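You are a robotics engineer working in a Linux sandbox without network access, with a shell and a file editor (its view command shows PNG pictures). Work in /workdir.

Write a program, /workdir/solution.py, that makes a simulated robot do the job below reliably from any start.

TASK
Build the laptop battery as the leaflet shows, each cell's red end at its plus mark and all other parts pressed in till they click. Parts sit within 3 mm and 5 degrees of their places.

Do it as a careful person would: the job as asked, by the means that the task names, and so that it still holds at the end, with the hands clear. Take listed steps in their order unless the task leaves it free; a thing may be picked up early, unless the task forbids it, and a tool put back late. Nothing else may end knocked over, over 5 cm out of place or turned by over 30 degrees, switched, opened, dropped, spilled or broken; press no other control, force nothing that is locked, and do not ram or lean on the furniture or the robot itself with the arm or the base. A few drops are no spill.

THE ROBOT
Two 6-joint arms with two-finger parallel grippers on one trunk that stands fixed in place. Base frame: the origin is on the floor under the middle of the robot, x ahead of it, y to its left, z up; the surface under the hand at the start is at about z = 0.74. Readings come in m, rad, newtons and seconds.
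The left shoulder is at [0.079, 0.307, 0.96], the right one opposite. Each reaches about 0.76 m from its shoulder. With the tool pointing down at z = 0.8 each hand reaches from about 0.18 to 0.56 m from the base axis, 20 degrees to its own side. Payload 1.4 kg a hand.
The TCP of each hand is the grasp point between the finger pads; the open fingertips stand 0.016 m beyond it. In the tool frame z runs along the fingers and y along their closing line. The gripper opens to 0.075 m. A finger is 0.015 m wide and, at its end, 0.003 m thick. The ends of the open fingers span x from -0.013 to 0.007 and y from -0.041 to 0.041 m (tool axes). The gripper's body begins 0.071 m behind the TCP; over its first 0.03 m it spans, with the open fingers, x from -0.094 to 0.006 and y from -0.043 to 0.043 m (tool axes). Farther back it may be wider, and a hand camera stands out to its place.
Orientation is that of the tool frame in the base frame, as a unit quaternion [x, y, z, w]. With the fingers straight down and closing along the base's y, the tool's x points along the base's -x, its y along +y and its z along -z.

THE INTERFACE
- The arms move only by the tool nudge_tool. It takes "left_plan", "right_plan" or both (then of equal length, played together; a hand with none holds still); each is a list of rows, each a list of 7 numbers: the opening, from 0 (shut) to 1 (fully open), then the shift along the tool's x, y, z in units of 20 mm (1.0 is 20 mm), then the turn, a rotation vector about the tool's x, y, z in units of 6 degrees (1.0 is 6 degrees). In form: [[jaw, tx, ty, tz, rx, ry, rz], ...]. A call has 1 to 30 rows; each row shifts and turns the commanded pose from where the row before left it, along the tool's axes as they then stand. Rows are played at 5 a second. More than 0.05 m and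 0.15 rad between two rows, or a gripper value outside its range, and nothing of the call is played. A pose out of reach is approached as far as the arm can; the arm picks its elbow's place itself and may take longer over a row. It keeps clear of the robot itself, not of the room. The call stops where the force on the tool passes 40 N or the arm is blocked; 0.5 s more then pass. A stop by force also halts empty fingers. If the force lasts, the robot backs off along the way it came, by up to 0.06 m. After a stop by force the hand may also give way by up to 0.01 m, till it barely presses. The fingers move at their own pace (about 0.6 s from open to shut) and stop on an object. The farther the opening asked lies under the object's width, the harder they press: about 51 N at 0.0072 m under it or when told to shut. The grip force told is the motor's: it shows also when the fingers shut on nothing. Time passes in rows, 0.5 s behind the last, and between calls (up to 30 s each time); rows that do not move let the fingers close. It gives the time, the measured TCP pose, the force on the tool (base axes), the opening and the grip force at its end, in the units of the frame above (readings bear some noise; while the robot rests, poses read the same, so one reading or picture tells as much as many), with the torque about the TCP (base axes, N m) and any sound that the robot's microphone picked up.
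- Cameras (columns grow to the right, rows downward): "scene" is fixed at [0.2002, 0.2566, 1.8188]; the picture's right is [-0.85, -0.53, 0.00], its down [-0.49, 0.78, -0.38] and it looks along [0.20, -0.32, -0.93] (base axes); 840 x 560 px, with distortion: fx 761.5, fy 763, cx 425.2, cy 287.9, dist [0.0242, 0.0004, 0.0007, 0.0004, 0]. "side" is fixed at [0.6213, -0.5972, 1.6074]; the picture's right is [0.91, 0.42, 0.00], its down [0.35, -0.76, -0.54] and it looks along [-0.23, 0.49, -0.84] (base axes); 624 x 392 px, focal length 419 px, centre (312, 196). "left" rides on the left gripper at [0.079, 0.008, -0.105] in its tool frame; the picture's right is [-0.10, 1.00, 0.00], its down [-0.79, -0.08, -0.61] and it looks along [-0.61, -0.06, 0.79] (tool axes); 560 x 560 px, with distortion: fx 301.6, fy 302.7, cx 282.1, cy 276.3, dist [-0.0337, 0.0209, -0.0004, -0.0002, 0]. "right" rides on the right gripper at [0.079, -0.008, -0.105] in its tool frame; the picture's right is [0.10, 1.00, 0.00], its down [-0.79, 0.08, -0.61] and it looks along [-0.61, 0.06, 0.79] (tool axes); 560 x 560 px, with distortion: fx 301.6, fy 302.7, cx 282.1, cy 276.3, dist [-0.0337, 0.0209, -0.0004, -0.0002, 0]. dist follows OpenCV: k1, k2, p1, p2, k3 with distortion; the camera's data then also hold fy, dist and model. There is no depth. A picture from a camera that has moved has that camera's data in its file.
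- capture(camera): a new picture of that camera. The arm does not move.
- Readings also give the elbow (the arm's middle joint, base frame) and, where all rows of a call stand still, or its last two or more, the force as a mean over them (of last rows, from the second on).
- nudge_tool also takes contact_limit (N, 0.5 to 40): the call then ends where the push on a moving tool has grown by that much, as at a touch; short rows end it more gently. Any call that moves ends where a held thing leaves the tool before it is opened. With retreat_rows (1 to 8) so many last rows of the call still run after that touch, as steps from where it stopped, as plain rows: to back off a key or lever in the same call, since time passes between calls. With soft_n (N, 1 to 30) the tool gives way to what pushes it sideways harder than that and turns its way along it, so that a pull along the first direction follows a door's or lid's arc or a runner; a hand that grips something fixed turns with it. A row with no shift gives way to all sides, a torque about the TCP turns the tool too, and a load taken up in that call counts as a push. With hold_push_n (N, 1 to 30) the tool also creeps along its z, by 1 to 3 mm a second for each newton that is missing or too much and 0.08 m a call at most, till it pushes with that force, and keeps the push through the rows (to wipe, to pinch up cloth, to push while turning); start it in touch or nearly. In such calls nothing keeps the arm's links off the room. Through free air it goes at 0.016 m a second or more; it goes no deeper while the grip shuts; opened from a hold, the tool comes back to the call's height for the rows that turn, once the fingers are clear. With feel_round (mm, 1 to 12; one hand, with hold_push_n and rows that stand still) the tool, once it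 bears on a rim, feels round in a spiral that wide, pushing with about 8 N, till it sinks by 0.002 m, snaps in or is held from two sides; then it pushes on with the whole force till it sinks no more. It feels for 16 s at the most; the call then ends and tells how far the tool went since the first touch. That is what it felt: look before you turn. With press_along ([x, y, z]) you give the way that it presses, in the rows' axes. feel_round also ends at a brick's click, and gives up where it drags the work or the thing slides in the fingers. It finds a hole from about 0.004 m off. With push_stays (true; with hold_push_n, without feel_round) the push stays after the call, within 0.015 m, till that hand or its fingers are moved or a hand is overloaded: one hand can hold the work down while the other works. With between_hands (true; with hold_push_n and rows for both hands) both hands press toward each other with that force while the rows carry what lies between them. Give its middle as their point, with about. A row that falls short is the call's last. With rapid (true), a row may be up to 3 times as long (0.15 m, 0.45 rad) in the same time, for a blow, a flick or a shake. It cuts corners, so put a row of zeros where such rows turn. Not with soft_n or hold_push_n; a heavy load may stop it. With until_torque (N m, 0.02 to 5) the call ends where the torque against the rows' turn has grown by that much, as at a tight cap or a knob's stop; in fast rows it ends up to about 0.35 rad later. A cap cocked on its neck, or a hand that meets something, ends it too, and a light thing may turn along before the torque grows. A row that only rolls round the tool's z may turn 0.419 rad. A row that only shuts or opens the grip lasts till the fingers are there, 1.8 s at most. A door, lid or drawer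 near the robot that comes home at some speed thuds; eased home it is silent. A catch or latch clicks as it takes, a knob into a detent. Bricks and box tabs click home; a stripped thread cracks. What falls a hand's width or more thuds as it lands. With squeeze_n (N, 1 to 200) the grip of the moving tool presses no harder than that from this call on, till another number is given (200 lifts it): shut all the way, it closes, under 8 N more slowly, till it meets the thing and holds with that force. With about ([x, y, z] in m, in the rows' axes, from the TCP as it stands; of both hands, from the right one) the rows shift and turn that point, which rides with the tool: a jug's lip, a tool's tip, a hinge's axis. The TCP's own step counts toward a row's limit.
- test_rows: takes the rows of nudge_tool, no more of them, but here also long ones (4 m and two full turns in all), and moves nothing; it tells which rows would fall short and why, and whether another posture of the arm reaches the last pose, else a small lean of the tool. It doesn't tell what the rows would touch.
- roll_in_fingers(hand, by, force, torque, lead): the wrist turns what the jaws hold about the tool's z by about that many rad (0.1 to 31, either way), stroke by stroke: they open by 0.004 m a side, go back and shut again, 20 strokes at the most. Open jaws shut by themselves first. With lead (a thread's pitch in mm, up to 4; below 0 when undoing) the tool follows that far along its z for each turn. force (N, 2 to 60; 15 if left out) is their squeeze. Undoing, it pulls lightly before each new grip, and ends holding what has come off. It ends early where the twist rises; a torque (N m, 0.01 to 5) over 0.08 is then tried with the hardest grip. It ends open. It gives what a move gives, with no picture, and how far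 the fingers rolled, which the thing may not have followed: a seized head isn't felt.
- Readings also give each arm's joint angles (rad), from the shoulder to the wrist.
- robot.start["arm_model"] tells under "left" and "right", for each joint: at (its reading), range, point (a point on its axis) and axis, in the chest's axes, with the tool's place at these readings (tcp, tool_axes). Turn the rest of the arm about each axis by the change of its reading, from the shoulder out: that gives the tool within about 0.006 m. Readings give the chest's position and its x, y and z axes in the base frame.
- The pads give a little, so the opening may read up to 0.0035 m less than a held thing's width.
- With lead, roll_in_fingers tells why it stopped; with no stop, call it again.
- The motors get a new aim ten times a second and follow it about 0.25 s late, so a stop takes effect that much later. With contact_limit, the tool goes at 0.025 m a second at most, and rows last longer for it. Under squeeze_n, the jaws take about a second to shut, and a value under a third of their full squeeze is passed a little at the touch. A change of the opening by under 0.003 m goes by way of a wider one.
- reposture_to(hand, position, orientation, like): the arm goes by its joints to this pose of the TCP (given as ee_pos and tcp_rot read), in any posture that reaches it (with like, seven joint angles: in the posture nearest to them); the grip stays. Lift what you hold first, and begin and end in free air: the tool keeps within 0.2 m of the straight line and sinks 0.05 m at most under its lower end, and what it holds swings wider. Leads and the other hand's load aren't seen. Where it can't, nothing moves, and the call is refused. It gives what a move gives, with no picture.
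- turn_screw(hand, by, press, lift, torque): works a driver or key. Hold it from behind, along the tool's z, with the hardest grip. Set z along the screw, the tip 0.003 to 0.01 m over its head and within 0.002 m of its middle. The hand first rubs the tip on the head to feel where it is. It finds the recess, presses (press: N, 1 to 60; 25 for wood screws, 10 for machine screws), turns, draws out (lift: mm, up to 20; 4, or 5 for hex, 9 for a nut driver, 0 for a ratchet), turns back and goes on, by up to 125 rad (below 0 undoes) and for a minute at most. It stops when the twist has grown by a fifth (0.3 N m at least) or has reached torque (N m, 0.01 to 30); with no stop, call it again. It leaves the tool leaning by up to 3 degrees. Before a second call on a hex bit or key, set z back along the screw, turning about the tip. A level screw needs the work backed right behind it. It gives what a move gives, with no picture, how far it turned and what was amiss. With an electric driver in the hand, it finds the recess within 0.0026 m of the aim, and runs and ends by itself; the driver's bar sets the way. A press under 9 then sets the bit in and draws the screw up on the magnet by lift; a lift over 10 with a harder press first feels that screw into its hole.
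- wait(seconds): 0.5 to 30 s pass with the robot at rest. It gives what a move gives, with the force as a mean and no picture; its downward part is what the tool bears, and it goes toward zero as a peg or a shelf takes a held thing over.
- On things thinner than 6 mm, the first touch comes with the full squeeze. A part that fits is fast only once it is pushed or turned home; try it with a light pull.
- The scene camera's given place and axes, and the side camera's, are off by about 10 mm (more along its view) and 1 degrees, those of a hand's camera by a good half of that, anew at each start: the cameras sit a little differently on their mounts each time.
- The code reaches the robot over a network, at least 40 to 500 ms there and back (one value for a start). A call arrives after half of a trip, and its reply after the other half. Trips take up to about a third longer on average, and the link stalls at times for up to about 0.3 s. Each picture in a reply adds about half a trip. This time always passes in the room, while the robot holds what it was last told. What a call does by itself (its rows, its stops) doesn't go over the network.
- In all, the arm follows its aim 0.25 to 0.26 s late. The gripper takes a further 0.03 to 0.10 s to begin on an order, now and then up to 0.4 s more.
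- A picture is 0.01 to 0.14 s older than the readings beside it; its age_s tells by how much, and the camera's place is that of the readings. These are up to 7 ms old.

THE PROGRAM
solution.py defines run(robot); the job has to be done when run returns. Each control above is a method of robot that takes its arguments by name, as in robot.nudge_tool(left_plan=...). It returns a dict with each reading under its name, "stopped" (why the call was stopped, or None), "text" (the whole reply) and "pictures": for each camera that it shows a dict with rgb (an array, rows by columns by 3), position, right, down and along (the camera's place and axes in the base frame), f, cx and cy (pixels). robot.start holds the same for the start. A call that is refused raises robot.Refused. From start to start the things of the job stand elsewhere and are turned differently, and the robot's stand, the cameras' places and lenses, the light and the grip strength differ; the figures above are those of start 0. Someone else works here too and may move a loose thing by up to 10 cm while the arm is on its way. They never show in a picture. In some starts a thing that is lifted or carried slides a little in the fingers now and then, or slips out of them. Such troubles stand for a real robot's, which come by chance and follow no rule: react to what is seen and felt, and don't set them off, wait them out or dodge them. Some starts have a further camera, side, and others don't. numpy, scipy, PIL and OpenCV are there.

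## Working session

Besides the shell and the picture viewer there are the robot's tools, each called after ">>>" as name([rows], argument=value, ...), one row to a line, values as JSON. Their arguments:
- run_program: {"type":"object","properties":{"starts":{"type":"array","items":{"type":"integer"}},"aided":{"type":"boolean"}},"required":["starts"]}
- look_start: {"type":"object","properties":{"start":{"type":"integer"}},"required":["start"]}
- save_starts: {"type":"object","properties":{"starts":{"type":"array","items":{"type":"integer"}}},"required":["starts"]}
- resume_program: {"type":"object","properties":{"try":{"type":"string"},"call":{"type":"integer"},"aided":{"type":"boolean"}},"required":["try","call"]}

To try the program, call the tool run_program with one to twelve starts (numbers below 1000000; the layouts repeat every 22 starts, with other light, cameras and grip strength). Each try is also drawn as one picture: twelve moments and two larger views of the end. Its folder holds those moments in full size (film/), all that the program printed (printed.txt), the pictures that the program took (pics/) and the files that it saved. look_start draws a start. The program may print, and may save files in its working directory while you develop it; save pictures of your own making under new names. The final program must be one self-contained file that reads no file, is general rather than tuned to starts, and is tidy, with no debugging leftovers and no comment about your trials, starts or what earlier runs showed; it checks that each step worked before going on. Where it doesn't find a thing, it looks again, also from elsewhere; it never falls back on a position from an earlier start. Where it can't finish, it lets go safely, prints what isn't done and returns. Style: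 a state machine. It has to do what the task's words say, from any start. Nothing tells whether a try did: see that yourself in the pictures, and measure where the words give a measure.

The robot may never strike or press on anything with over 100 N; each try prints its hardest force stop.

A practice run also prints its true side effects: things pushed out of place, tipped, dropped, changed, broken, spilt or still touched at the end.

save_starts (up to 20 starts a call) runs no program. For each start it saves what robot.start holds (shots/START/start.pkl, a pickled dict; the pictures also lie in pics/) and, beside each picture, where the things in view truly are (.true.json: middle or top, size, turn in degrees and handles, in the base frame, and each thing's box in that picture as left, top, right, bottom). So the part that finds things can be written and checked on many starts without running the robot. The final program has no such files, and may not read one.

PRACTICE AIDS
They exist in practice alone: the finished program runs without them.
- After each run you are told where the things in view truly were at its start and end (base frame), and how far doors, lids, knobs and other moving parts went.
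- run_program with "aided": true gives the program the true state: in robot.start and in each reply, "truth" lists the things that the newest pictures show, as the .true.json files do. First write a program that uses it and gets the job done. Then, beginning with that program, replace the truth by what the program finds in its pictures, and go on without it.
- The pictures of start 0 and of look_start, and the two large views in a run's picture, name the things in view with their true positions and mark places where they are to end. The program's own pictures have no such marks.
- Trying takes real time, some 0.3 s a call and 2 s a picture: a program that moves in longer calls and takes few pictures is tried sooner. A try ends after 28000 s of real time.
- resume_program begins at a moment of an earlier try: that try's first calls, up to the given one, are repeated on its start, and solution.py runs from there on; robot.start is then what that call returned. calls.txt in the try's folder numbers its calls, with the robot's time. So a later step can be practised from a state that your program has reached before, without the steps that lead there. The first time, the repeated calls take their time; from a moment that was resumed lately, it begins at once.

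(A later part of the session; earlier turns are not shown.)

```bash
cd /workdir; cat src/e_parts.py src/f_table.py src/k_plan.py
```

```text
# ---------------------------------------------------------------- the kit

def tray_solids():
    """The tray. Origin: between the cell rows on its floor; x toward the channel, plus marks toward -y."""
    solids = [("tray", -22.75, 32.8, -135, 135, -3.65, -0.05),
              ("rim", -22.75, -20.5, -112.1, 112.1, 0, 8.15), ("rim", 30.5, 32.8, -112.1, 112.1, 0, 8.15),
              ("rim", 20.5, 22.6, -109.85, 109.85, 0, 8.15)]
    for y in (-71, 0, 71):
        solids += [("rim", -1.36, 1.36, y - 32.3, y + 32.3, 0, 8.05)]
        for x in (-11, 11):
            solids += [("plus", x - 6.25, x + 6.25, y - 22.4, y - 18.8, -0.05, 0),
                       ("plus", x - 1.8, x + 1.8, y - 26.85, y - 14.35, -0.05, 0),
                       ("minus", x - 1.8, x + 1.8, y + 15.55, y + 25.65, -0.05, 0)]
    return solids + [("rim", -20.5, 30.5, s * 109.85, s * 112.1, 0, 8.15) for s in (-1, 1)]


def jig_solids():
    """The jig, in the frame of a tray that lies midway between its stops."""
    solids = [("jig", -33.55, 43.55, -145.9, 145.9, -4.0, -3.65),
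              ("jig", -29.3, -25.2, -60.8, 60.8, -3.65, 0.6), ("jig", 35.2, 39.3, -60.8, 60.8, -3.65, 0.6)]
    return solids + [("jig", -7.5, 17.5, s * 137.25, s * 141.7, -3.65, 0.6) for s in (-1, 1)]


def block_shape(size, colour, marks=None):
    """A block about its middle, less its rounded edges; marks: colour, count, pitch, length, width on top, height."""
    x, y, z = (np.array(size) - 0.7) / 2
    solids = [(colour, -x, x, -y, y, -z, z)]
    if marks:
        ink, count, pitch, length, width, height = marks
        for at in (np.arange(count) - (count - 1) / 2) * pitch:
            solids += [(ink, at - length / 2, at + length / 2, -y - 0.2, y + 0.2, -height / 2, height / 2)]
            if width:
                solids += [(ink, at - length / 2, at + length / 2, -width / 2, width / 2, z + 0.1, z + 0.2)]
    return Shape(solids, spacing=1.0)


def cell_shape():
    """A cell about its middle, its red end toward +x."""
    return Shape([("green", -32.2, 23.6, -9, 9, -9, 9), ("red", 23.6, 32.2, -9.1, 9.1, -9.1, 9.1)], round_=True)


def lid_shape():
    """The lid about the middle of its height; its windows lie on the side of +y."""
    top, skirt = 7.25, -4.4
    solids = [("lid", -112.2, 112.2, -27.8, 27.8, skirt, top), ("label", -54.8, 54.8, -20.8, 9.3, top, top + 0.05),
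              ("hole", -12.5, 24.7, 17.7, 24.2, top, top + 0.05), ("hole", 40.0, 63.4, 18.7, 23.2, top, top + 0.05)]
    for s in (-1, 1):
        solids += [("lid", s * 112.2, s * 114.3, -9.8, 9.8, -top, -0.3)]
        solids += [("lid", s * 69.4, s * 89.3, u * 27.8, u * 29.8, -top, -0.3) for u in (-1, 1)]
    return Shape(solids, spacing=2.0)


class Kind:
    """A sort of part. Its frame: origin in the middle, x along its length, z up when it is fitted.

    In mm: lift is how far over its underside the fingertips grip it, rim how far over its seat it may catch,
    drop how far over its seat it is let go, and slack how far the fingers then open. Pale parts resemble the racks."""

    def __init__(self, name, size, shape, lift=9.5, rim=8.15, drop=1.5, slack=6.0, pale=False):
        self.name, self.size, self.directed = name, np.array(size) * MM, isinstance(shape, Shape)
        self.shape = shape if self.directed else block_shape(size, *shape)
        self.lift, self.rim, self.drop, self.slack, self.pale = lift * MM, rim * MM, drop * MM, slack * MM, pale
        self.long = self.size[:2].argmax()
        self.rests = [rot(np.eye(3)[self.long] * turn * DEGREE) for turn in ((0,) if self.directed else (0, 90, -90))]


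class Seat:
    """A part's place in the tray (mm, degrees), the ways in which it may go in, and what each costs."""

    def __init__(self, kind, x, y, yaw, floor=0.0):
        self.kind, self.pose = kind, pose(rot_z(yaw * DEGREE), np.array([x, y, floor]) * MM + UP * kind.size[2] / 2)
        flip, roll = choices((0, 180)[:2 - kind.directed], (0, -7, 7, -14, 14) if kind is CELL else (0, -3, 3))
        self.ways = self.pose @ pose(Rotation.from_euler("ZX", np.c_[flip, roll], degrees=True).as_matrix())
        self.costs = abs(roll) * (0.6 if kind is CELL else 5.0)
        self.ways[:, :2, 3] += MM * np.array({LID: (1.2, 0.6), CELL: (0, 1.8)}.get(kind, 0))

    def distance(self, other):
        """The gap between two seats' parts."""
        reach = sum(abs(seat.pose[:2, :3]) @ seat.kind.size / 2 for seat in (self, other))
        return (abs(self.pose - other.pose)[:2, 3] - reach).max()


TRAY, JIG = Shape(tray_solids(), spacing=2.0), Shape(jig_solids(), spacing=2.0)
TRAY_IN_JIG = Shape(tray_solids() + jig_solids(), spacing=2.0)
PLATE = Kind("contact plate", (40, 5, 18), ("orange", ("steel", 1, 0, 33.5, 0, 9)))
BOARD = Kind("protection board", (80, 7, 16), ("board", ("chip", 4, 17.25, 10.8, 4.8, 5.6)))
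CONNECTOR = Kind("connector block", (38, 7, 18), ("white", ("gold", 8, 4.4, 1.3, 4.5, 6)), pale=True)
GAUGE = Kind("charge gauge", (26, 7, 17), ("blue", ("lamp", 5, 4.6, 2.2, 4.9, 6)))
SENSOR = Kind("heat sensor", (16, 7, 17), ("yellow", ("chip", 1, 0, 4.8, 4.8, 5.6)))
CELL = Kind("cell", (65, 18, 18), cell_shape(), lift=6, rim=18, drop=21.5)
LID = Kind("lid", (224.4, 55.6, 14.5), lid_shape(), lift=3, rim=9, drop=11, slack=12)
TAB = Kind("locking tab", (14, 30, 16), ("red",), rim=4.5, drop=0)
PAD = Kind("grey pad", (20, 11.2, 8), ("grey",), lift=4, rim=3.5, drop=0, pale=True)

LEAFLET = ([Seat(PLATE, 0, y, 0) for y in (-106.5, -35.5, 35.5, 106.5)]
           + [Seat(kind, 26.5, y, 90) for kind, y in ((BOARD, 63.7), (CONNECTOR, -5.95), (GAUGE, -51.6), (SENSOR, -89.4))]
           + [Seat(CELL, x, y, -90) for y in (-71, 0, 71) for x in (11, -11)]
           + [Seat(LID, 5, 0, -90, floor=6.7)]
           + [Seat(TAB, 5, y, 90) for y in (-125, 125)]
           + [Seat(PAD, -0.75, y, 90, floor=22.3) for y in (-91.2, 91.2)])


def covered(parts, places, margin):
    """Which places on the table lie under one of the parts, or within the margin of it."""
    hits = [(abs((places - part.pose[:2, 3]) @ part.pose[:2, :3]) < part.kind.size / 2 + margin).all(-1) for part in parts]
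    return np.any(hits, 0) if hits else np.zeros(places.shape[:-1], bool)


class Table:
    """Maps of what stays put: the mat, the low racks on it, and how high other things may stand."""

    CELL, RACK = 4 * MM, 4 * MM

    def __init__(self, views, jig):
        self.grid = area_grid(self.CELL)
        self.in_jig = apply(inv(jig), np.dstack([self.grid, 0 * self.grid[..., 0]]))[..., :2]
        colours = [likeness(cv2.blur(view.tone, (3, 3)), COLOURS["mat"], 0.1) for view in views]
        bare = self.opened(mosaic(views, colours, self.grid, TABLE_Z) > 0.25, 0.03)
        label = cv2.connectedComponents(np.uint8(self.grown(bare, 0.05)))[1]
        extent = self.in_jig[bare & (label == np.bincount(label[bare]).argmax())]
        self.mat = ((self.in_jig >= extent.min(0)) & (self.in_jig <= extent.max(0))).all(2)
        self.jig = (abs(self.in_jig - (0.005, 0)) < (0.041, 0.148)).all(2)
        self.beyond = self.in_jig[..., 0] < extent[:, 0].min() - 0.025
        self.grounds = []
        for view in views:
            pixels = np.stack(np.meshgrid(np.arange(2, view.width, 4), np.arange(2, view.height, 4)), -1)
            floor = apply(inv(jig), view.on_plane(pixels, TABLE_Z))[..., 0] < extent[:, 0].min() - 0.015
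            self.grounds.append(plain_ground(view) | cv2.resize(np.uint8(floor), (view.width, view.height)))
        self.bulky = self.jig | self.grown(self.opened(self.blocked(views, 0.0), 0.04), 0.004)
        pale = [np.float32((colour < 0.25) & (view.tone.min(2) > 9.5)) for view, colour in zip(views, colours)]
        pale = mosaic(views, pale, self.grid, TABLE_Z) > 0.5
        self.racks = self.opened(~self.grown(~self.grown(pale & self.mat & ~self.jig, 0.012), 0.012), 0.036)
        self.clutter, self.heights, self.near_heights = self.bulky, np.zeros(self.mat.shape), np.zeros(self.mat.shape)

    def disc(self, radius):
        return cv2.getStructuringElement(cv2.MORPH_ELLIPSE, (2 * round(radius / self.CELL) + 1,) * 2)

    def grown(self, image, radius):
        return cv2.dilate(np.float32(image), self.disc(radius)).astype(image.dtype)

    def opened(self, mask, width):
        return cv2.morphologyEx(np.uint8(mask), cv2.MORPH_OPEN, self.disc(width / 2)) > 0

    def at(self, image, P):
        index = np.round((np.asarray(P)[..., :2] - self.grid[0, 0]) / self.CELL).astype(int)
        return image[np.clip(index[..., 0], 0, image.shape[0] - 1), np.clip(index[..., 1], 0, image.shape[1] - 1)]

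    def blocked(self, views, height):
        """Where no view sees through to plain ground at that height."""
        free, seen = False, False
        for view, ground in zip(views, self.grounds):
            top, ok = from_above(view, self.grid, TABLE_Z + height, ground)
            free, seen = free | ok & (top > 0), seen | ok
        return seen & ~free

    def carve(self, views, bodies):
        """Work out the heights of all things but these bodies."""
        for view, ground in zip(views, self.grounds):
            for shape, T in bodies:
                corners = apply(T, shape.corners + np.sign(shape.corners - shape.corners.mean(0)) * 5 * MM)
                if (apply(inv(view.T), corners)[:, 2] > 0.05).all():
                    cv2.fillConvexPoly(ground, cv2.convexHull(np.int32(view.project(corners))), 1)
        self.clutter = self.blocked(views, 0.0)
        solid = self.opened(self.clutter & ~self.mat, 0.01)
        self.racks &= ~self.opened(self.clutter, 0.036)
        for height in np.arange(0.005, 0.16, 0.01):
            solid &= self.blocked(views, height)
            self.heights[solid] = height + 0.005
        self.heights, self.near_heights = self.grown(self.heights, 0.006), self.grown(self.heights, 0.018)
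        self.grounds = None

    def resting(self, kind, T):
        """T, at the height at which a part lies there."""
        along = apply(T, np.linspace(-0.4, 0.4, 5)[:, None] * [kind.size[0], 0, 0])
        raised = 0 if kind is LID else self.RACK * min(1.0, self.at(self.racks, along).mean() / 0.6)
        return pose(T[:3, :3], (*T[:2, 3], TABLE_Z + raised + abs(T[2, :3]) @ kind.size / 2))


# ---------------------------------------------------------------- planning (costs are in points; 30 is a detour)

DETOUR = 30.0


def finger_points(opening):
    """Points on the fingers (tool frame), for one opening or a stack of them."""
    z, share, side, outer = choices(np.array([16, 12, 6, -1, -10, -22, -38, -50, -62]) * MM, np.linspace(0, 1, 4), (-1, 1), (0, 1))
    thick, back = finger_section(z)
    y = side * (np.asarray(opening)[..., None] / 2 + outer * thick)
    return np.stack(np.broadcast_arrays(back + share * (FINGER_FRONT - back), y, z), -1)


def fingertip(R):
    """The lowest point of the shut fingertips (tool frame), for one orientation or a stack of them."""
    x = 1.5 * MM - 5.4 * MM * np.clip(R[..., 2, 0] / 0.2, -1, 1)
    return np.stack([x, 0 * x, 0 * x + TIP], -1)


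def bulk_points():
    """Points on the gripper's body and its camera (tool frame)."""
    slabs = [choices(np.linspace(-0.094, 0.006, 6), np.linspace(-half, half, count), [z])
             for half, count, z in ((0.045, 5, -0.071), (0.08, 8, -0.1), (0.05, 4, -0.16))]
    slabs += [choices([x], (-0.03, 0.0, 0.03), [z]) for x, z in ((0.062, -0.118), (0.079, -0.105), (0.094, -0.094), (0.108, -0.115))]
    return np.vstack([np.stack(slab, -1) for slab in slabs])


BULK = bulk_points()


def backed(T, distance):
    """Tool poses, drawn back along the fingers."""
    return shifted(T, -distance * T[..., :3, 2])


def reach_cost(arm, poses, others):
    room = np.minimum(arm.room(poses), arm.room(others))
    return np.where(room > 0.03, 60 * np.maximum(0.2 - room, 0), np.inf)


def table_cost(heights):
    """The cost of sets of points (the last axis) on the gripper's body coming near the table."""
    lowest = heights.min(-1) - TABLE_Z
    return np.maximum(0.012 - lowest, 0) * 500 + np.maximum(0.003 - lowest, 0) * 15000


class Surroundings:
    """What the hand may run into: the table's maps, posed shapes, and whatever made it fail at some poses before."""

    def __init__(self, table, bodies, failures):
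        self.table, self.bodies, self.failures = table, bodies, failures

    def crowding(self, P, margin, radius=0.0):
        """The cost of sets of balls (the last axis but one) coming within the margin of the bodies."""
        cost, low, high = np.zeros(P.shape[:-2]), P.reshape(-1, 3).min(0), P.reshape(-1, 3).max(0)
        near = P[..., 2] < TABLE_Z + 0.04 + margin + radius
        for shape, T in self.bodies:
            corners = apply(T, shape.corners)
            if (corners.max(0) > low - margin - radius).all() and (corners.min(0) < high + margin + radius).all():
                beyond = abs(apply(inv(T), P[near]) - (shape.least + shape.most) / 2) - shape.size / 2
                if shape.round:
                    beyond[:, 1:] = np.hypot(*(beyond[:, 1:] + shape.size[1:] / 2).T)[:, None] - shape.size[1] / 2
                away = np.full(near.shape, np.inf)
                away[near] = beyond.max(1) - radius
                away = away.min(-1)
                cost += 8 * np.clip(1 - away / margin, 0, 1) + 12 * np.clip(-away / MM, 0, 5)
        return cost

    def cost(self, poses, points, margin):
        """The cost of the hand, with these further points, standing at each of the poses."""
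        fingers, body = placed(poses, points), placed(poses, BULK)
        P = np.concatenate([fingers, body], -2)
        near_beam = np.maximum(0.02 - beam_gap(fingers), 0)
        height, cost = P[..., 2] - TABLE_Z, 400 * near_beam + 20000 * np.maximum(near_beam - 0.014, 0)
        cost += table_cost(body[..., 2] - self.table.RACK * self.table.at(self.table.racks, body))
        for heights, weight in ((self.table.heights, 1000), (self.table.near_heights, 300)):
            top = self.table.at(heights, P)
            cost += weight * np.clip(np.where(top > 0, top + 0.005 - height, 0).max(-1), 0, 0.04)
        for T in self.failures:
            cost += 12 * np.exp(-((poses - T) ** 2 / [0.3, 0.3, 0.3, 0.08 ** 2]).sum((-1, -2)))
        return cost + self.crowding(fingers, margin) + self.crowding(body, 3 * MM, 7 * MM)


class Part:
    """A loose part; whether it may not stand level, whether it may be something else, and how often it would not lift."""

    def __init__(self, kind, T, askew=False, doubtful=False):
        self.kind, self.pose, self.askew, self.doubtful, self.snags = kind, T, askew, doubtful, 0


class Grips:
    """The ways to grip a part: the tool's pose in the part's frame before (pick) and after (hold) the fingers shut.

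    Some let a toppled part be stood up; by the others it can only be moved as it lies.
    Those that lean far scoop up a thin part at the end of the arm's reach."""

    PITCHES, SCOOPS = np.r_[np.arange(-54, 55, 6), -51, 51], (-51, -46, -41, 41, 46, 51)

    def __init__(self, kind, P):
        rows, upright, height = [], P[2, 2] > 0.8, kind.size[abs(P[2, :3]).argmax()]
        level = np.argsort(abs(P[2, :3]))[:2]
        for axis, run in zip(level, kind.size[level[::-1]]):
            if kind.size[axis] < 0.07:
                skews = np.array([0, -5, 5, -10, 10, -18, 18, -25, 25][:9 if run > kind.size[axis] else 3])
                alongs = np.array([0, -0.5, 0.5, -1, 1]) * (run / 2 - 0.012) if run > 0.035 else [0] if upright else [-run / 6, run / 6]
                rows.append(np.stack(choices([axis], [run], (0, 180), self.PITCHES, alongs, skews, (0, -5, 5), (12, 6)), 1))
                if upright and kind.size[axis] < 0.008:
                    rows.append(np.stack(choices([axis], [run], (0, 180), self.PITCHES[3:16], alongs[:3], skews[:5], self.SCOOPS, [14]), 1))
        axis, run, flip, pitch, along, skew, lean, slack = np.vstack(rows).T
        self.axis = axis = axis.astype(int)
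        self.width = kind.size[axis]
        self.opening = np.minimum(self.width / np.cos(skew * DEGREE) + 0.025 * abs(np.tan(skew * DEGREE)) + slack * MM, FULL_OPENING)
        heading = np.degrees(np.arctan2(P[1, axis], P[0, axis])) - 90 + flip
        scoop = abs(lean) > 5
        self.fit_to_seat = upright & ~scoop & (axis == 1) & (abs(pitch) <= 30) & (abs(skew) <= 10) & (abs(along) < 0.06)
        lift = np.minimum(kind.lift, np.select([self.fit_to_seat, scoop, abs(pitch) > 45], [1, 2 * MM, 0.45 * height], height / 4))
        middle = P[:3, 3] + along[:, None] * P[:3, level.sum() - axis].T

        def tool(skew, lean):
            R = pointing(heading + skew, pitch, lean)
            lowest = placed(pose(R), finger_points(self.opening)[:, :16])[..., 2].min(1)
            place = middle - R @ [1 * MM, 0, 13 * MM]
            place[:, 2] = middle[:, 2] - height / 2 + lift - lowest
            return inv(P) @ pose(R, place)

        self.pick, self.hold = tool(skew, lean), tool(0 * skew, 0 * lean)
        self.cost = (0.25 * abs(pitch) + 0.02 * np.maximum(abs(pitch) - 30, 0) ** 2 + abs(skew) * (0.3 + 6 * run) + 0.8 * abs(lean) + 30 * scoop
                     + 40 * abs(along) / run + 1.2 * np.maximum(12 - (self.opening - self.width) / MM, 0) + 5 * (axis != 1))
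        standing = shifted(self.hold, UP * (TABLE_Z + kind.size[2] / 2))
        tips = placed(standing, finger_points(self.width)[:, :16])[..., 2].min(1) - TABLE_Z
        erecting = np.where(axis == kind.long, table_cost(placed(standing, BULK)[..., 2]) + 5000 * np.maximum(MM - tips, 0), np.inf)
        self.stands = upright | (erecting < DETOUR)
        self.cost += 0 if upright else np.where(self.stands, erecting, 2 * DETOUR)


def seating_costs(arm, seat, tray, holds, around=None):
    """For each hold and each way into the seat, what it costs; with around, the neighbours count too."""
    kind = seat.kind
    poses = shifted(tray @ seat.ways @ holds[:, None], UP * kind.drop)
    cost = seat.costs + reach_cost(arm, poses, shifted(poses, UP * (kind.rim + 0.02)))
    cost += 22 * np.maximum(0.9 - arm.bend(poses), 0) + 0.3 * np.degrees(np.arccos(np.clip(-holds[:, None, 2, 2], -1, 1)))
    return cost + (around.cost(poses, finger_points(kind.size[1] + kind.slack), 1.5 * MM) if around else 0)


class Pick:
    """The cheapest way for an arm to take a part to a seat, at once (direct) or by way of a free spot."""

    def __init__(self, arm, part, seat, tray, around, bound):
        self.arm, self.part, self.cost = arm, part, bound
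        grips = Grips(part.kind, part.pose)
        poses = part.pose @ grips.pick
        own = grips.cost + reach_cost(arm, poses, backed(poses, 0.05))
        least = np.full(len(own), DETOUR)
        k = grips.fit_to_seat & (own < bound)
        least[k] = np.minimum(seating_costs(arm, seat, tray, grips.hold[k]).min(1), DETOUR)
        for k in np.array_split(np.argsort(own + least), len(least) // 120):
            if (own + least)[k[0]] >= self.cost:
                break
            seating = np.where(least[k] < DETOUR, seating_costs(arm, seat, tray, grips.hold[k], around).min(1), np.inf)
            risk = around.cost(poses[k], finger_points(grips.opening[k]), 4 * MM)
            cost = own[k] + np.where(part.doubtful & (risk > 20), np.inf, risk) + np.minimum(seating, DETOUR)
            if cost.min() < self.cost:
                best, self.cost, self.direct = k[cost.argmin()], cost.min(), seating[cost.argmin()] < DETOUR
                self.grip, self.opening, self.axis = grips.pick[best], grips.opening[best], grips.axis[best]
                self.width = part.kind.size[self.axis]
                self.rest = np.eye(3) if grips.stands[best] else levelled(part.pose[:3, :3])


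def free_spot(pick, hold, seat, arms, tray, around):
    """Where to put a held part so that one of the arms can take it to its seat, or stand it up, from there."""
    arm, kind, table = pick.arm, seat.kind, around.table
    x, y, yaw = choices(np.arange(-0.18, 0.2, 0.02), np.arange(-0.24, 0.25, 0.04), np.arange(0, 360, 30))
    spots = tray @ pose(Rotation.from_euler("z", yaw[:, None], degrees=True).as_matrix() @ pick.rest, np.c_[x, y, 0 * x])
    spots[:, 2, 3] = TABLE_Z + abs(pick.rest[2]) @ kind.size / 2
    body = np.stack(choices(*(np.linspace(-size / 2, size / 2, 2 + int(size / 0.012)) for size in kind.size)), -1)
    bare = table.mat & ~table.grown(table.racks | table.jig, 0.02) & ~table.grown(table.clutter, 0.012)
    cost = reach_cost(arm, spots @ hold, shifted(spots @ hold, UP * 0.03)) + 20 * np.hypot(x, y) + 60 * np.maximum(0.3 - spots[:, 0, 3], 0)
    k = np.isfinite(cost) & table.at(bare, placed(spots, body)).all(1)
    if not k.any():
        return None
    spots, cost = spots[k], cost[k] + 3 * around.crowding(placed(spots[k], body), 0.03)
    grips, onward, next_grips = Grips(kind, pose(pick.rest, UP * TABLE_Z)), np.full(len(spots), 3 * DETOUR), 0 * spots + hold
    upright = pick.rest[2, 2] > 0.9
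    k = np.nonzero((grips.fit_to_seat if upright else grips.stands) & (abs(grips.pick - grips.hold).max((1, 2)) < 1e-6))[0]
    for other in arms if len(k) else ():
        after = grips.cost[k] + 4 * (other is not arm) + (seating_costs(other, seat, tray, grips.hold[k], around).min(1) if upright else 0)
        for grip, price in zip(grips.pick[k][np.argsort(after)[:24]], np.sort(after)):
            price = price + reach_cost(other, spots @ grip, backed(spots @ grip, 0.05))
            next_grips[price < onward], onward = grip, np.minimum(onward, price)
    k = np.argsort(cost + onward)[:400]
    cost = cost[k] + onward[k] + sum(around.cost(spots[k] @ T, finger_points(pick.width + 0.012), 6 * MM) for T in (hold, next_grips[k]))
    return spots[k[cost.argmin()]]
```

```bash
cd /workdir; cat src/f_see.py; cat wrap.py; cat lg.py ev.py
```

```text
# ---------------------------------------------------------------- finding things

TABLE_Z = 0.74
TRAY_FLOOR = 9.4 * MM
AREA = (0.10, 0.86, -0.62, 0.62)


def area_grid(cell):
    xs, ys = np.arange(AREA[0], AREA[1], cell), np.arange(AREA[2], AREA[3], cell)
    return np.stack(np.meshgrid(xs, ys, indexing="ij"), -1)


def from_above(view, grid, z, image=None):
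    """The picture laid on the level z, and where it shows that level."""
    C = apply(inv(view.T), np.concatenate([grid, np.full(grid.shape[:-1] + (1,), z)], -1))
    uv = view.pixels(C).astype(np.float32)
    ok = (C[..., 2] > 0.03) & (abs(C[..., :2]).max(-1) < 1.1 * C[..., 2]) & view.clear(uv)
    return cv2.remap(view.tone if image is None else image, uv[..., 0], uv[..., 1], cv2.INTER_LINEAR), ok


def find_tray(view, tilt):
    """The tray's likeliest pose in a picture whose camera may be tilted by some degrees; the share of edges that match."""
    cell, z = 2.5 * MM, TABLE_Z + TRAY_FLOOR
    grid = area_grid(cell)
    top, ok = from_above(view, grid, z, cv2.GaussianBlur(view.tone, (0, 0), 0.8))
    top[~ok] = np.sqrt(COLOURS["mat"])
    span = np.arange(-62, 63) * cell
    eye = np.array([0.0, 0.0, 5.0])
    spots = np.stack(np.meshgrid(span, span, [0.0], indexing="ij"), -1).reshape(-1, 3)
    depth, solid, _ = TRAY_IN_JIG.cast(eye, spots - eye)
    drawn = np.sqrt(np.where(np.isfinite(depth)[:, None], TRAY_IN_JIG.colours[solid], COLOURS["mat"])).astype(np.float32)
    drawn = cv2.GaussianBlur(drawn.reshape(125, 125, 3), (0, 0), 0.8)
    inner = (abs(spots - (0.005, 0, 0)) <= (0.046, 0.154, 1)).all(1).reshape(125, 125).astype(np.float32)

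    def contrast(image):
        return image - cv2.GaussianBlur(image, (0, 0), 5)

    top, drawn = contrast(top), contrast(drawn) * inner[..., None]
    energy, scored = (top ** 2).sum(2), []
    for degrees in range(0, 180, 4):
        turn = cv2.getRotationMatrix2D((62, 62), degrees, 1)
        pattern, window = cv2.warpAffine(drawn, turn, (125, 125)), cv2.warpAffine(inner, turn, (125, 125))
        score = cv2.matchTemplate(top, pattern, cv2.TM_CCORR) / np.sqrt(cv2.matchTemplate(energy, window, cv2.TM_CCORR) + 500)
        i, j = np.unravel_index(score.argmax(), score.shape)
        scored.append((score[i, j], degrees, grid[i + 62, j + 62]))
    peaks, fits = [], []
    for _, degrees, at in sorted(scored, key=lambda s: -s[0]):
        if len(peaks) < 3 and all(np.linalg.norm(at - other) > 0.03 for other in peaks):
            peaks.append(at)
            for flip in (0, math.pi):
                R = rot_z(math.radians(degrees) + flip)
                T = pose(R, np.r_[at, z] + (R[:, 0] * -0.01 if flip else 0))
                for reaches in ([8, 6], [6, 3, 2]):
                    T = fit_motion(view, [(TRAY_IN_JIG, T)], [], T, doubt(8, 8, 8, tilt, tilt, 3), reaches)[0] @ T
                share = fit_motion(view, [(TRAY_IN_JIG, T)], [], T, doubt(1, 1, 1, 0.2, 0.2, 0.2), [2])[1]
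                fits.append((share * min(1.0, 1.5 * view.clear(view.project(apply(T, TRAY.points))).mean()), T))
    share, T = max(fits, key=lambda f: f[0])
    return T, share


def colour_balance(view, jig):
    """The factors that bring the mat round the jig to its usual colour."""
    x, y = choices(np.arange(-0.065, 0.08, 0.005), np.arange(-0.17, 0.171, 0.005))
    ring = np.c_[x, y, 0 * x - TRAY_FLOOR][abs(x - 0.005) > 0.05]
    uv = view.project(apply(jig, ring))
    u, v = np.round(uv[view.clear(uv)]).astype(int).T
    return COLOURS["mat"] / (np.median(view.tone[v, u], 0) ** 2 - 4) if len(u) > 30 else np.full(3, np.nan)


def likeness(tone, colour, leeway=0.2):
    """How well tones go with a colour in light that may be stronger or weaker, from 0 to 1."""
    ratio = np.log((tone * tone + 10) / (np.asarray(colour, np.float32) + 14))
    bright = ratio.mean(-1)
    return np.exp(-0.5 * (((ratio - bright[..., None]) ** 2).sum(-1) / leeway ** 2 + (bright / 0.35) ** 2))


def plain_ground(view):
    """The pixels that show the mat or the bare table beside it."""
    if view.plain is None:
        soft = cv2.GaussianBlur(view.tone, (0, 0), 1.3)
        slope = np.linalg.norm(np.dstack([cv2.Sobel(soft, -1, 1, 0), cv2.Sobel(soft, -1, 0, 1)]), axis=2) / 8
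        smooth = cv2.erode(np.uint8((slope < 0.2) & ~view.hidden), np.ones((3, 3), np.uint8))
        _, label, stats, _ = cv2.connectedComponentsWithStats(smooth, connectivity=4)
        mat = likeness(soft, COLOURS["mat"], 0.1) > 0.25
        beside = cv2.dilate(cv2.erode(np.uint8(mat), np.ones((7, 7), np.uint8)), np.ones((25, 25), np.uint8)) > 0
        ground = np.zeros(label.shape, np.uint8)
        for k in np.nonzero(stats[1:, cv2.CC_STAT_AREA] > 400)[0] + 1:
            patch = label == k
            colour = np.median(view.tone[patch], 0) ** 2
            pale, warm = colour.min() > 0.65 * colour.max() and colour.mean() > 130, colour[0] > 1.08 * colour[2]
            if mat[patch].mean() > 0.5 or pale and ((beside & patch).sum() > 60 or warm) and patch.sum() > 1000:
                ground[patch] = 1
        view.plain = cv2.dilate(ground, np.ones((7, 7), np.uint8))
    return view.plain


def vantage_worth(view, P):
    """How steeply and from how near a view looks at points."""
    ray = view.T[:3, 3] - P
    return ray[..., 2] ** 6 / (ray * ray).sum(-1) ** 4


def mosaic(views, images, grid, z):
    """Grey images of the views, laid together on the level z."""
    total, weights, P = 0, 1e-6, np.dstack([grid, np.full(grid.shape[:2], z)])
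    for view, image in zip(views, images):
        top, ok = from_above(view, grid, z, image)
        weight = ok * vantage_worth(view, P)
        total, weights = total + top * weight, weights + weight
    return (total / weights).astype(np.float32)


def agreement(view, shape, T, others=()):
    """How well a shape at T explains the colours inside its outline, and how sharp that outline is on all sides."""
    uv = view.project(apply(T, shape.corners))
    low, high = uv.min(0) - 6, uv.max(0) + 6
    step = max(1.0, (high - low).max() / 120)
    uv = np.stack(np.meshgrid(*[np.arange(a, b, step) for a, b in zip(low, high)]), -1).astype(np.float32)
    sights = view.sights(uv.reshape(-1, 2))
    depth, face, colour = (a.reshape(uv.shape[:2] + a.shape[1:]) for a in cast(view, [(shape, T)], sights))
    clear = view.clear(uv) & (depth <= cast(view, list(others), sights)[0].reshape(depth.shape))
    body = cv2.GaussianBlur(np.float32(face >= 0), (0, 0), 1.2)
    shown, rim = clear & (face >= 0), clear & (abs(body - 0.5) < 0.2)
    if min(shown.sum(), rim.sum()) < 10:
        return 0.0

    def tones(at):
        return cv2.remap(view.tone, *at.astype(np.float32).T[:, :, None], cv2.INTER_LINEAR)[:, 0]

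    outward = -unit(np.stack(np.gradient(body)[::-1], -1)[rim] + 1e-9)
    profile = np.array([tones(uv[rim] + k * outward) for k in range(-3, 4)])
    drawn = np.where((face >= 0)[..., None], np.sqrt(colour + 4), np.median(profile[-1], 0)).astype(np.float32)
    drawn, seen = cv2.GaussianBlur(drawn, (0, 0), 0.9 / step)[shown], tones(uv[shown])
    miss = seen - drawn * np.clip((seen * drawn).sum() / (drawn ** 2).sum(), 0.78, 1.18)
    miss = np.linalg.norm(miss - 0.5 * miss.mean(1, keepdims=True), axis=1).mean()
    sharp = np.minimum(np.linalg.norm(profile[3:] - profile[:-3], axis=2).max(0) / 1.2, 1)
    along = unit(np.diff(view.project(apply(T, [(-MM, 0, 0), (MM, 0, 0)])), axis=0)[0])
    sector = np.round(np.angle((outward @ [1, 1j]) / complex(*along)) / (math.pi / 2)) % 4
    closed = sorted(np.median(sharp[sector == k]) if (sector == k).sum() > 2 else 0.7 for k in range(4))
    return float(np.mean(closed[:2]) * closed[0] ** 0.3 * math.exp(-0.5 * (miss / 1.4) ** 2))


def likely_spots(shape, rest, views, count, allowed):
    """Poses on the table at which something of the shape's size and colour stands out."""
    length, width, height = abs(rest) @ shape.size
    cell = max(2 * MM, width / 12)
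    grid, images = area_grid(cell), []
    for view in views:
        image, tone = np.zeros(view.tone.shape[:2], np.float32), view.tone[plain_ground(view) == 0]
        like = np.maximum(*(likeness(tone, shape.colours[0] * shade) for shade in (1, SIDE_SHADE)))
        image[plain_ground(view) == 0] = like * (1 - likeness(tone, COLOURS["mat"], 0.07))
        images.append(image)
    top = mosaic(views, images, grid, TABLE_Z + 0.7 * height)
    span = np.arange(-round(0.6 * length / cell) - 8, round(0.6 * length / cell) + 9) * cell
    yaws, scores = np.arange(0, 180, 180 / max(8, length / 0.004)) * DEGREE, []
    for yaw in yaws:
        local = np.stack(np.meshgrid(span, span, indexing="ij"), -1) @ rot_z(yaw)[:2, :2]
        beyond = abs(local) - (length / 2, max(width / 2, 5 * MM))
        masks = [np.clip(0.5 - beyond.max(2) / cell, 0, 1)]
        masks += [(abs(beyond[..., k] - 10 * MM) < 4 * MM) & (beyond[..., 1 - k] < MM) & (s * local[..., k] > 0)
                  for k in (0, 1) for s in (-1, 1)]
        inside, *sides = (cv2.filter2D(top, -1, mask / mask.sum()) for mask in masks)
        scores.append(inside - 0.6 * np.max(sides, 0) - 0.6 * np.mean(sides, 0))
    scores, spots = np.array(scores).reshape(len(yaws), -1), []
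    places = grid.reshape(-1, 2)
    best = scores.max(0) * allowed(places)
    while len(spots) < count and best.max() > 0.05:
        k = best.argmax()
        R = rot_z(yaws[scores[:, k].argmax()])
        spots.append(pose(R @ rest, (*places[k], TABLE_Z + height / 2)))
        best[(abs((places - places[k]) @ R[:2, :2]) < (0.7 * length, 0.6 * width + 6 * MM)).all(1)] = 0
    return spots


def match_part(view, kind, T, reach, turns, others=()):
    """The pose within reach of T, turned by one of some angles, whose drawing explains most of what other bodies do not."""
    middle = view.project(T[:3, 3])
    pixel = gap(view.T, T)[0] / view.focal[0]
    step = max(1.0, kind.size[0] / 50 / pixel)
    half, slack = int(0.6 * np.linalg.norm(kind.size) / pixel / step) + 2, int(reach / pixel / step) + 1
    span = np.arange(-half - slack, half + slack + 1) * step
    uv = (middle + np.stack(np.meshgrid(span, span), -1)).astype(np.float32)
    seen, ground = (cv2.remap(image, uv[..., 0], uv[..., 1], cv2.INTER_LINEAR) for image in (view.tone, view.ground))
    if others:
        _, face, colour = cast(view, others, view.sights(uv.reshape(-1, 2)))
        ground = cv2.GaussianBlur(np.float32(np.where(face[:, None] < 0, ground.reshape(-1, 3), np.sqrt(colour + 4))).reshape(seen.shape), (3, 3), 0.8)
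    clear = np.float32(view.clear(uv))
    standing = clear * np.minimum(((seen - ground) ** 2).sum(2), 16)
    layers = clear[..., None] * np.dstack([(seen * seen).sum(2), -2 * seen, clear])
    sights, best = view.sights(uv[slack:-slack, slack:-slack].reshape(-1, 2)), (-np.inf, T)
    for turn in turns:
        U = pose(rot_z(turn * DEGREE) @ T[:3, :3], T[:3, 3])
        _, face, colour = cast(view, [(kind.shape, U)], sights)
        body = np.float32(face >= 0).reshape(2 * half + 1, -1)
        drawn = cv2.GaussianBlur(np.float32(np.sqrt(colour + 4)).reshape(*body.shape, 3) * body[..., None], (3, 3), 0.8)
        drawn *= (body / (cv2.GaussianBlur(body, (3, 3), 0.8) + 1e-6))[..., None]
        pattern = np.dstack([body, drawn, (drawn * drawn).sum(2)])
        miss = sum(cv2.matchTemplate(layers[..., k], pattern[..., k], cv2.TM_CCORR) for k in range(5))
        score = (cv2.matchTemplate(standing, body, cv2.TM_CCORR) - 0.5 * miss) / max(body.sum(), 1)
        row, column = np.unravel_index(score.argmax(), score.shape)
        if score.max() > best[0]:
            best = score.max(), pose(U[:3, :3], view.on_plane(uv[half + row, half + column], T[2, 3]))
    return best[1]


def fit_part(view, kind, T, others=()):
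    """How sure it is that a picture shows a part near T, and its pose."""
    M, share, _ = fit_motion(view, [(kind.shape, T)], list(others), pose(None, T[:3, 3]), doubt(3, 3, 1, 1, 1, 6), [6, 3, 2])
    return share * agreement(view, kind.shape, M @ T, others), M @ T


def best_views(views, shape, T):
    """The views that show a shape at T well, the best first."""
    showing = [(vantage_worth(view, T[:3, 3]) * view.clear(view.project(apply(T, shape.points[::4]))).mean() ** 6, view)
               for view in views]
    return [view for worth, view in sorted(showing, key=lambda s: -s[0]) if worth > 0.15]


def find_parts(kind, views, count, allowed, rest=np.eye(3)):
    """Where parts of a kind seem to lie, each with how sure that is, the surest first."""
    turns = np.arange(0, 180, 15) if kind.size[0] < 0.035 else np.array([-6, 0, 6])
    turns, rough, found = np.r_[turns, turns + 180] if kind.directed else turns, [], []
    for T in likely_spots(kind.shape, rest, views, count + int(0.5 / kind.size[0]), allowed):
        for view in best_views(views, kind.shape, T)[:2]:
            rough.append((*fit_part(view, kind, match_part(view, kind, T, 8 * MM, turns)), view))
            if rough[-1][0] > 0.5:
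                break
    for sure, T, first in sorted(rough, key=lambda fit: -fit[0])[:count + 6]:
        if allowed(T[:2, 3]) and all(gap(T, other)[0] > 12 * MM for _, other in found):
            more = [fit_part(view, kind, match_part(view, kind, T, 5 * MM, [0]))[0]
                    for view in best_views(views, kind.shape, T)[:4] if view is not first]
            found.append((np.mean(sorted([sure] + more)[-3:]), pose(rot_z(yaw_of(T @ pose(rest.T))) @ rest, T[:3, 3])))
    return sorted(found, key=lambda f: -f[0])


def fit_in_space(views, kind, T, others):
    """How sure some pictures make it that a part is near T, at whatever height and tilt, and its pose."""
    known = np.linalg.inv(doubt(4, 4, 4, 10, 10, 8))
    for reaches in ([6, 3], [3, 2]):
        for view in views:
            M, _, information = fit_motion(view, [(kind.shape, T)], others, pose(None, T[:3, 3]), np.linalg.inv(known), reaches)
            T, known = M @ T, known + 0.1 * information
    if kind.shape.round:
        T = T @ pose(rot((-math.atan2(T[2, 1], T[2, 2]), 0, 0)))
    shares = [fit_motion(view, [(kind.shape, T)], others, T, doubt(0.3, 0.3, 0.3, 0.3, 0.3, 0.3), [2])[1] for view in views]
    return np.mean([share * agreement(view, kind.shape, T, others) for share, view in zip(shares, views)]), T


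def find_stray(kind, views, tray, bodies):
    """How sure the views make it that a part lies anyhow on the bodies of a tray, and its pose."""
    turns, rough, fits = np.arange(0, 360 if kind.directed else 180, 4 if kind is LID else 12), [], [(0.0, None)]
    for rest in kind.rests:
        for y in np.arange(-0.125, 0.13, 0.05):
            T = tray @ pose(rest, (0.005, y, 0.02))
            for view in best_views(views, kind.shape, T)[:2]:
                rough.append((*fit_part(view, kind, match_part(view, kind, T, 0.035, turns, bodies)), view))
    for _, T, view in sorted(rough, key=lambda fit: -fit[0])[:6]:
        for height in np.arange(0.004, 0.033, 0.007):
            U = pose(T[:3, :3], view.on_plane(view.project(T[:3, 3]), tray[2, 3] + height))
            showing = [view] + [other for other in best_views(views, kind.shape, U) if other is not view]
            fits += [fit_in_space(showing, kind, U, bodies)] if len(showing) > 1 else []
    return max((fit for fit in fits if not any(shape is kind.shape and gap(fit[1], T)[0] < 6 * MM for shape, T in bodies if fit[0])),
               key=lambda fit: fit[0])
exec(open('/workdir/dev.py').read())
import os,traceback
STOP=eval(open('/workdir/opts.txt').read())
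class Stop(Exception): pass
class P(pickle.Pickler):
    def persistent_id(s,o):
        if isinstance(o,Rec): return 'robot'
        if isinstance(o,Kind): return ('k',ALLK.index(o))
        if isinstance(o,Seat): return ('s',LEAFLET.index(o))
class U(pickle.Unpickler):
    def persistent_load(s,i): return s.robot if i=='robot' else ALLK[i[1]] if i[0]=='k' else LEAFLET[i[1]]
def loadjob(path,robot=None):
    import gzip
    u=U(gzip.open(path,'rb')); u.robot=robot; job=u.load()
    if not hasattr(job,'ear'):
        job.ear=Ear(); job.ear.snaps=sum(x.kind is not CELL for x in job.fitted); job.pops=0; job.table.clutter=job.table.mat&False
        for a in job.arms: a.ear=job.ear; a.kin.straight=a.kin.low[2]-0.12; a.kin.low[2]+=0.07
        for p in job.loose:
            if p.kind is TAB: p.pose=p.pose@pose(rot_z(np.pi/2))
    for p in job.loose+([job.pick.part] if job.pick else []): p.doubtful=getattr(p,'doubtful',False); p.snags=getattr(p,'snags',0)
    if job.pick and not hasattr(job.pick,'rest'): job.pick.rest=np.eye(3)
    if job.pick and not hasattr(job.pick,'axis'): job.pick.axis=int(abs(job.pick.part.kind.size-job.pick.width).argmin())
    if STOP.get('table'):
        job.table,loose=pickle.load(open(STOP['table'],'rb')); job.loose=[Part(ALLK[k],T) for k,T in loose if ALLK[k] in [x.kind for x in job.seats]]
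    return job
def run(robot):
    import gzip
    robot=Rec(robot); log=open('log.txt','w'); t0=time.time(); S=type('S',(),{})(); S.view=None; S.heard=0; os.makedirs('o',exist_ok=True); os.makedirs('j',exist_ok=True)
    state='survey'
    if STOP.get('resume'):
        run_,n=STOP['resume']; f=sorted(glob.glob('/workdir/runs/%s*/j/%04d_*.pkl'%(run_,n)))[0]; job=loadjob(f,robot); state=f.split('/')[-1][5:-4]; robot.n=n
    else: job=Job(robot)
    def fmt(w):
        if isinstance(w,np.ndarray): return '['+' '.join('%.*f'%(1 if abs(w).max()>1.2 else 3,x) for x in w.ravel())+']'
        return '%.3g'%w if isinstance(w,(float,np.floating)) else str(w)
    def say(*words,view=None,shown=None,goal=None,job=None,pick=0,views=None,trouble=None,J=job):
        if isinstance(trouble,ValueError): traceback.print_exc(file=log); print('VALUEERROR')
        words=list(words); A=J.arm
        if view is not None:
            S.view=view
            if J.table is None: return
            words.append('pic%d'%robot.n)
            if STOP.get('truth') and J.seats:
                k=J.seats[0].kind; c=A.pose[:2,3]
                words+=[(t['centre'],t['yaw'],t['tilt']) for t in robot.last.get('truth',[]) if k.name.split()[-1] in t['name'] and np.linalg.norm(np.array(t['centre'][:2])-c)<0.05]
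        if shown is not None:
            im=overlay(S.view,shown+J.bodies(J.pick and J.pick.part),2); cv2.imwrite('o/%04d.jpg'%robot.n,im[100:900,160:960,::-1],[1,85])
        if goal is not None and J.hold is not None: words+=[mmdeg(inv(goal)@J.held_pose()),'F',A.force]
        if job is not None:
            words+=['call',robot.n,'real%.0f cpu%.0f'%(time.time()-t0,time.process_time()),len(J.fitted),J.seats[0].kind.name if J.seats else '']
            if words[1] in ('search_tray','choose','carry','set_down','search','check','press','insert','grip'):
                with gzip.open('j/%04d_%s.pkl'%(robot.n,words[1]),'wb',1) as f: P(f).dump(J)
            if len(J.fitted)>=STOP.get('n',99) or time.time()-t0>STOP.get('time',1e9): raise Stop
        if pick:
            T=pick.part.pose@pick.grip; z=T[:3,2]; words+=[pick.arm.hand,pick.cost,'direct' if pick.direct else 'STAGED',pick.part.pose[:3,3],'yaw %.0f'%np.degrees(yaw_of(pick.part.pose)),'tilt %.0f'%np.degrees(np.arccos(min(1,-z[2]))),'toolyaw %.0f'%(np.degrees(np.arctan2(T[1,1],T[0,1]))-90),'open %.1f w %.1f'%(pick.opening*1e3,pick.width*1e3),'along %.0f'%(apply(pick.grip,[.001,0,.013])[0]*1e3)]
        if views is not None:
            vs=[]
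            for v in views:
                import copy; v=copy.copy(v); v.tone=v.tone.astype(np.float16); vs.append(v)
            if STOP.get('views'): pickle.dump(dict(views=vs,jig=J.jig.pose),open('survey.pkl','wb'))
        if robot.sounds: words+=['HEARD']+robot.sounds; robot.sounds=[]
        print(*map(fmt,words),file=log,flush=True)
    prog.say=say
    todo=list(STOP.get('drop',[])); real=Job.carry
    def carry(self):
        name=self.seats[0].kind.name[:4]
        if len(self.fitted) in todo: name=len(self.fitted)
        if name not in todo: return real(self)
        todo.remove(name); A=self.arm
        if STOP.get('over')==2:
            rg=np.random.default_rng(robot.n); seat=self.seats[0]; c=seating_costs(A,seat,self.tray.pose,self.hold[None],self.around())[0]; W=self.tray.pose@seat.ways[c.argmin()]
            for _ in range(30):
                G=pose(rot_z(rg.normal()*0.35)@W[:3,:3],apply(self.tray.pose,(rg.uniform(-.018,.028),np.clip(seat.pose[1,3]+rg.normal()*0.04,-.1,.1),0.045)))@self.hold
                if A.room(G)>0.05: break
            self.travel(G)
        elif STOP.get('over'): self.travel(shifted(self.tray.pose@self.seats[0].pose@self.hold,UP*0.03))
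        else: A.line(shifted(A.pose,-0.015*UP)@pose(rot([0.6,0,0])))
        A.set_opening(0.045); self.rise(0.03); A.set_opening(0); raise Jolt('SABOTAGE')
    Job.carry=carry
    try: job.run(getattr(job,state))
    except Stop: print('dev stop')
    except Exception: traceback.print_exc(file=log); print(traceback.format_exc()[-300:])
    print('fitted',len(job.fitted),'calls',robot.n,'real %.0f'%(time.time()-t0))
"compact log viewer: lg.py run from to [skip regex]"
import sys,glob,re
run=sys.argv[1]; a,b=int(sys.argv[2]),int(sys.argv[3]); skip=sys.argv[4] if len(sys.argv)>4 else 'look|found'
call=0; out=[]
for l in open(glob.glob('/workdir/runs/%s*/log.txt'%run)[0]):
    l=l.rstrip(); m=re.match(r'STATE (\w+) call (\d+) real\d+ cpu\d+ (\d+)(.*?)( HEARD.*)?$',l)
    if m: call=int(m[2]); l='\n%s@%d%s'%(m[1].upper(),call,(' #%s%s'%(m[3],m[4]) if m[1]=='choose' else '')+(m[5] or ''))
    elif re.match(r'  (%s)'%skip,l): l=l[l.index(' HEARD'):] if 'HEARD' in l else ''
    else:
        l=re.sub(r'-?\d+\.\d+',lambda x:x[0] if 'pick' in l or 'look' in l or 'found' in l or (x.start()<14 and '[' not in l[:x.start()]) else ('%.1f'%float(x[0])).replace('-0.0','0').replace('.0',''),l); l=' |'+l[1:]
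    if a<=call<=b: out.append(l)
print(''.join(out))
"ev.py runprefix...: irregular events per part"
import sys,glob,re
for pre in sys.argv[1:]:
  for d in sorted(glob.glob('/workdir/runs/%s*/'%pre)):
    out=[]; cur=None; n=None; call=0
    try: L=open(d+'log.txt').read().split('\n')
    except: continue
    for l in L:
        m=re.match(r'STATE (\w+) call (\d+) real\d+ cpu\d+ (\d+) ?(.*?)( HEARD.*)?$',l)
        if m:
            call=int(m[2])
            if m[3]!=n: n=m[3]; cur=[n+':'+(m[4].split() or [''])[-1][:5]+'@%d'%call]; out.append(cur); seen={}
            s=m[1]; seen[s]=seen.get(s,0)+1
            if s in('search','set_down','mend','take_back','recover','abandon','examine'): cur.append(s[:5].upper()+'@%d'%call)
            elif s=='insert' and seen[s]>1: cur.append('ins')
            elif s=='approach' and prev=='choose' and prev2=='approach': cur.append('moved')
            prev2=globals().get('prev'); prev=s
        elif cur is not None:
            w=l.split()
            if not w: continue
            if w[0]=='pick' and 'STAGED' in l: cur.append('stg%.0f'%float(w[2]))
            elif w[0]=='pick' and len(w)>2 and float(w[2])>40: cur.append('cost%.0f'%float(w[2]))
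            elif w[0]=='astray': cur.append('astray%.0f'%float(w[1]))
            elif w[0]=='rub': cur.append('r')
            elif w[0]=='again': cur.append('a')
            elif w[0]=='tapped' and cur[0].split(':')[1].startswith('cell'): cur.append('t')
            elif w[0]=='pinched': cur.append('p')
            elif w[0]=='gripped' and float(w[1])<0.002: cur.append('EMPTY')
            elif w[0]=='JOLT': cur.append(l.strip()[5:60])
            elif w[0]=='hold':
                x=float(l.split('[')[1].split()[0])
                if abs(x)>1.6 or float(w[1])<0.3: cur.append('h%.1f/%.1f'%(x,float(w[1])))
            elif w[0]=='Traceback': cur.append('TRACEBACK')
        if cur is not None and 'pop' in l: cur.append('POP')
    print(d.split('/')[-2],'|',' | '.join(re.sub(r'(r )+r',lambda m:'r%d'%m[0].count('r'),' '.join(c)) for c in out if len(c)>1 and c[1:]!=['p'])[:1500])
```

```bash
cd /workdir; python ev.py 042_start7; python lg.py 042_start7 190 512 "look|hold|settled|lowered|share|tap |opened|lifted" | cut -c1-420 | head -120
```

```text
042_start7 | 1:plate@113 r5 | 3:plate@190 stg101 EMPTY SEARC@202 SEARC@207 SEARC@257 SEARC@305 stg113 SEARC@344 SEARC@391 POP h-3.6/0.5 SET_D@413 POP h4.2/0.7 MEND@423 a a a a a a a a a ABAND@512

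TICK_OFF@190
CHOOSE@190 #3 contact plate | pick right 101 STAGED [0.749 -0.356 0.749] yaw 105 tilt 51 toolyaw -255 open 19.0 w 5.0 along 0
APPROACH@190 | locate 0.548 [2.9 -0.3 -2.4 0.1 -0.3 -0.1]
GRIP@194 | locate 0.635 [1.6 -2.5 -2.1 0.1 -0.4 -0.2] | gripped 0 [-0.4 -2.4 -0.7 0.2 0 -0.2]
LET_LIE@200
SEARCH@202 | found contact plate [0.794 0.755 -0.353 0.000] [0.794 0.755 -0.353 0.000] [0.129 0.749 -0.336 0.000]
CHOOSE@207 #3 contact plate | pick
SEARCH@207
SEARCH_TRAY@207 | stray 0.0778 [29.6 211.8 -0.9 -2.9 8.1 39.2]
SEARCH_TABLE@215 | found contact plate | found contact plate [0.000 0.710 -0.244 1.000] | found contact plate | found contact plate | found contact plate | found contact plate | found contact plate | found contact plate | found contact plate | found contact plate | found contact plate | found contact plate | found contact plate | found contact plate | found contact plate [0.084 0.725 -0.066 0.000] [0.084 0.725 -0.066
CHOOSE@257 #3 contact plate | pick
SEARCH@257
SEARCH_TRAY@257 | stray 0.087 [29.3 211.9 2 13.6 7.3 37.8]
SEARCH_TABLE@265 | found contact plate | found contact plate [0.005 0.539 -0.077 0.000] [0.005 0.539 -0.077 0.000] | found contact plate | found contact plate | found contact plate | found contact plate | found contact plate | found contact plate | found contact plate | found contact plate | found contact plate [0.047 0.723 -0.077 1.000] | found contact plate | found contact plate [0.052 0.718 -0.076 1.000] | found c
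CHOOSE@305 #3 contact plate | pick
SEARCH@305
SEARCH_TRAY@305 | stray 0.061 [27.2 205.9 2.2 -7.7 2.1 38.9]
SEARCH_TABLE@313 | found contact plate | found contact plate [0.002 0.709 -0.245 1.000] | found contact plate | found contact plate | found contact plate | found contact plate | found contact plate | found contact plate | found contact plate | found contact plate | found contact plate | found contact plate | found contact plate | found contact plate [0.001 0.537 -0.228 1.000] | found contact plate [0.091 0.725 -0.065
CHOOSE@341 #3 contact plate | pick right 113 STAGED [0.492 -0.600 0.749] yaw 84 tilt 44 toolyaw -96 open 19.0 w 5.0 along -4
APPROACH@341 | locate 0.000422 [-2.1 -1.7 0.1 0.1 -0.1 -0.2]
SEARCH@344 | found contact plate [0.049 0.507 -0.571 0.000] [0.049 0.507 -0.571 0.000] [0.004 0.429 -0.601 0.000] | found contact plate
SEARCH_TRAY@349 | stray 0.0491 [22.5 209.2 1.2 5 -11.1 51.7]
SEARCH_TABLE@358 | found contact plate [0.087 0.486 -0.598 1.000] [0.048 0.487 -0.601 0.000] [0.048 0.487 -0.601 0.000] | found contact plate | found contact plate [0.135 0.509 -0.591 1.000] [0.104 0.428 -0.597 1.000] [0.059 0.485 -0.602 0.000] | found contact plate | found contact plate [0.135 0.509 -0.591 1.000] [0.104 0.428 -0.597 1.000] [0.059 0.485 -0.602 0.000] | found contact plate | found contact plate [0.068
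CHOOSE@391 #3 contact plate | pick
SEARCH@391
SEARCH_TRAY@391 | stray 0.314 [-3.8 39.3 14.6 -3.3 0.8 -0.3]
CHOOSE@400 #3 contact plate | pick right 18.7 direct [0.487 -0.077 0.764] yaw -1 tilt 24 toolyaw -1 open 17.0 w 5.0 along -0
APPROACH@400 | locate 0.65 [-3.9 -4 0 0.6 0.7 -0.2]
GRIP@402 | locate 0.611 [-3.6 0 0.5 2.3 1.6 0.2] | gripped 0.0041 [-0.4 1.1 -0.2 -0.1 -0.2 0.1] HEARD pop
LIFT@410 HEARD snap
SET_DOWN@413 HEARD pop
CHOOSE@423 #3 contact plate
MEND@423 | again contact plate 35.5 | tapped | again contact plate -35.5 | tapped | again contact plate -106 | tapped | again contact plate 35.5 | tapped | again contact plate -35.5 | tapped | again contact plate -106 | tapped | again contact plate 35.5 | tapped | again contact plate -35.5 | tapped | again contact plate -106 | tapped
CHOOSE@508 #3 contact plate | pick left 13.2 direct [0.411 -0.153 0.749] yaw -61 tilt 24 toolyaw -61 open 17.0 w 5.0 along -0
APPROACH@508 | locate 0.92 [9.7 7 -1 -0.5 -0.2 0.5]
CHOOSE@512 #3 contact plate
ABANDON@512
```

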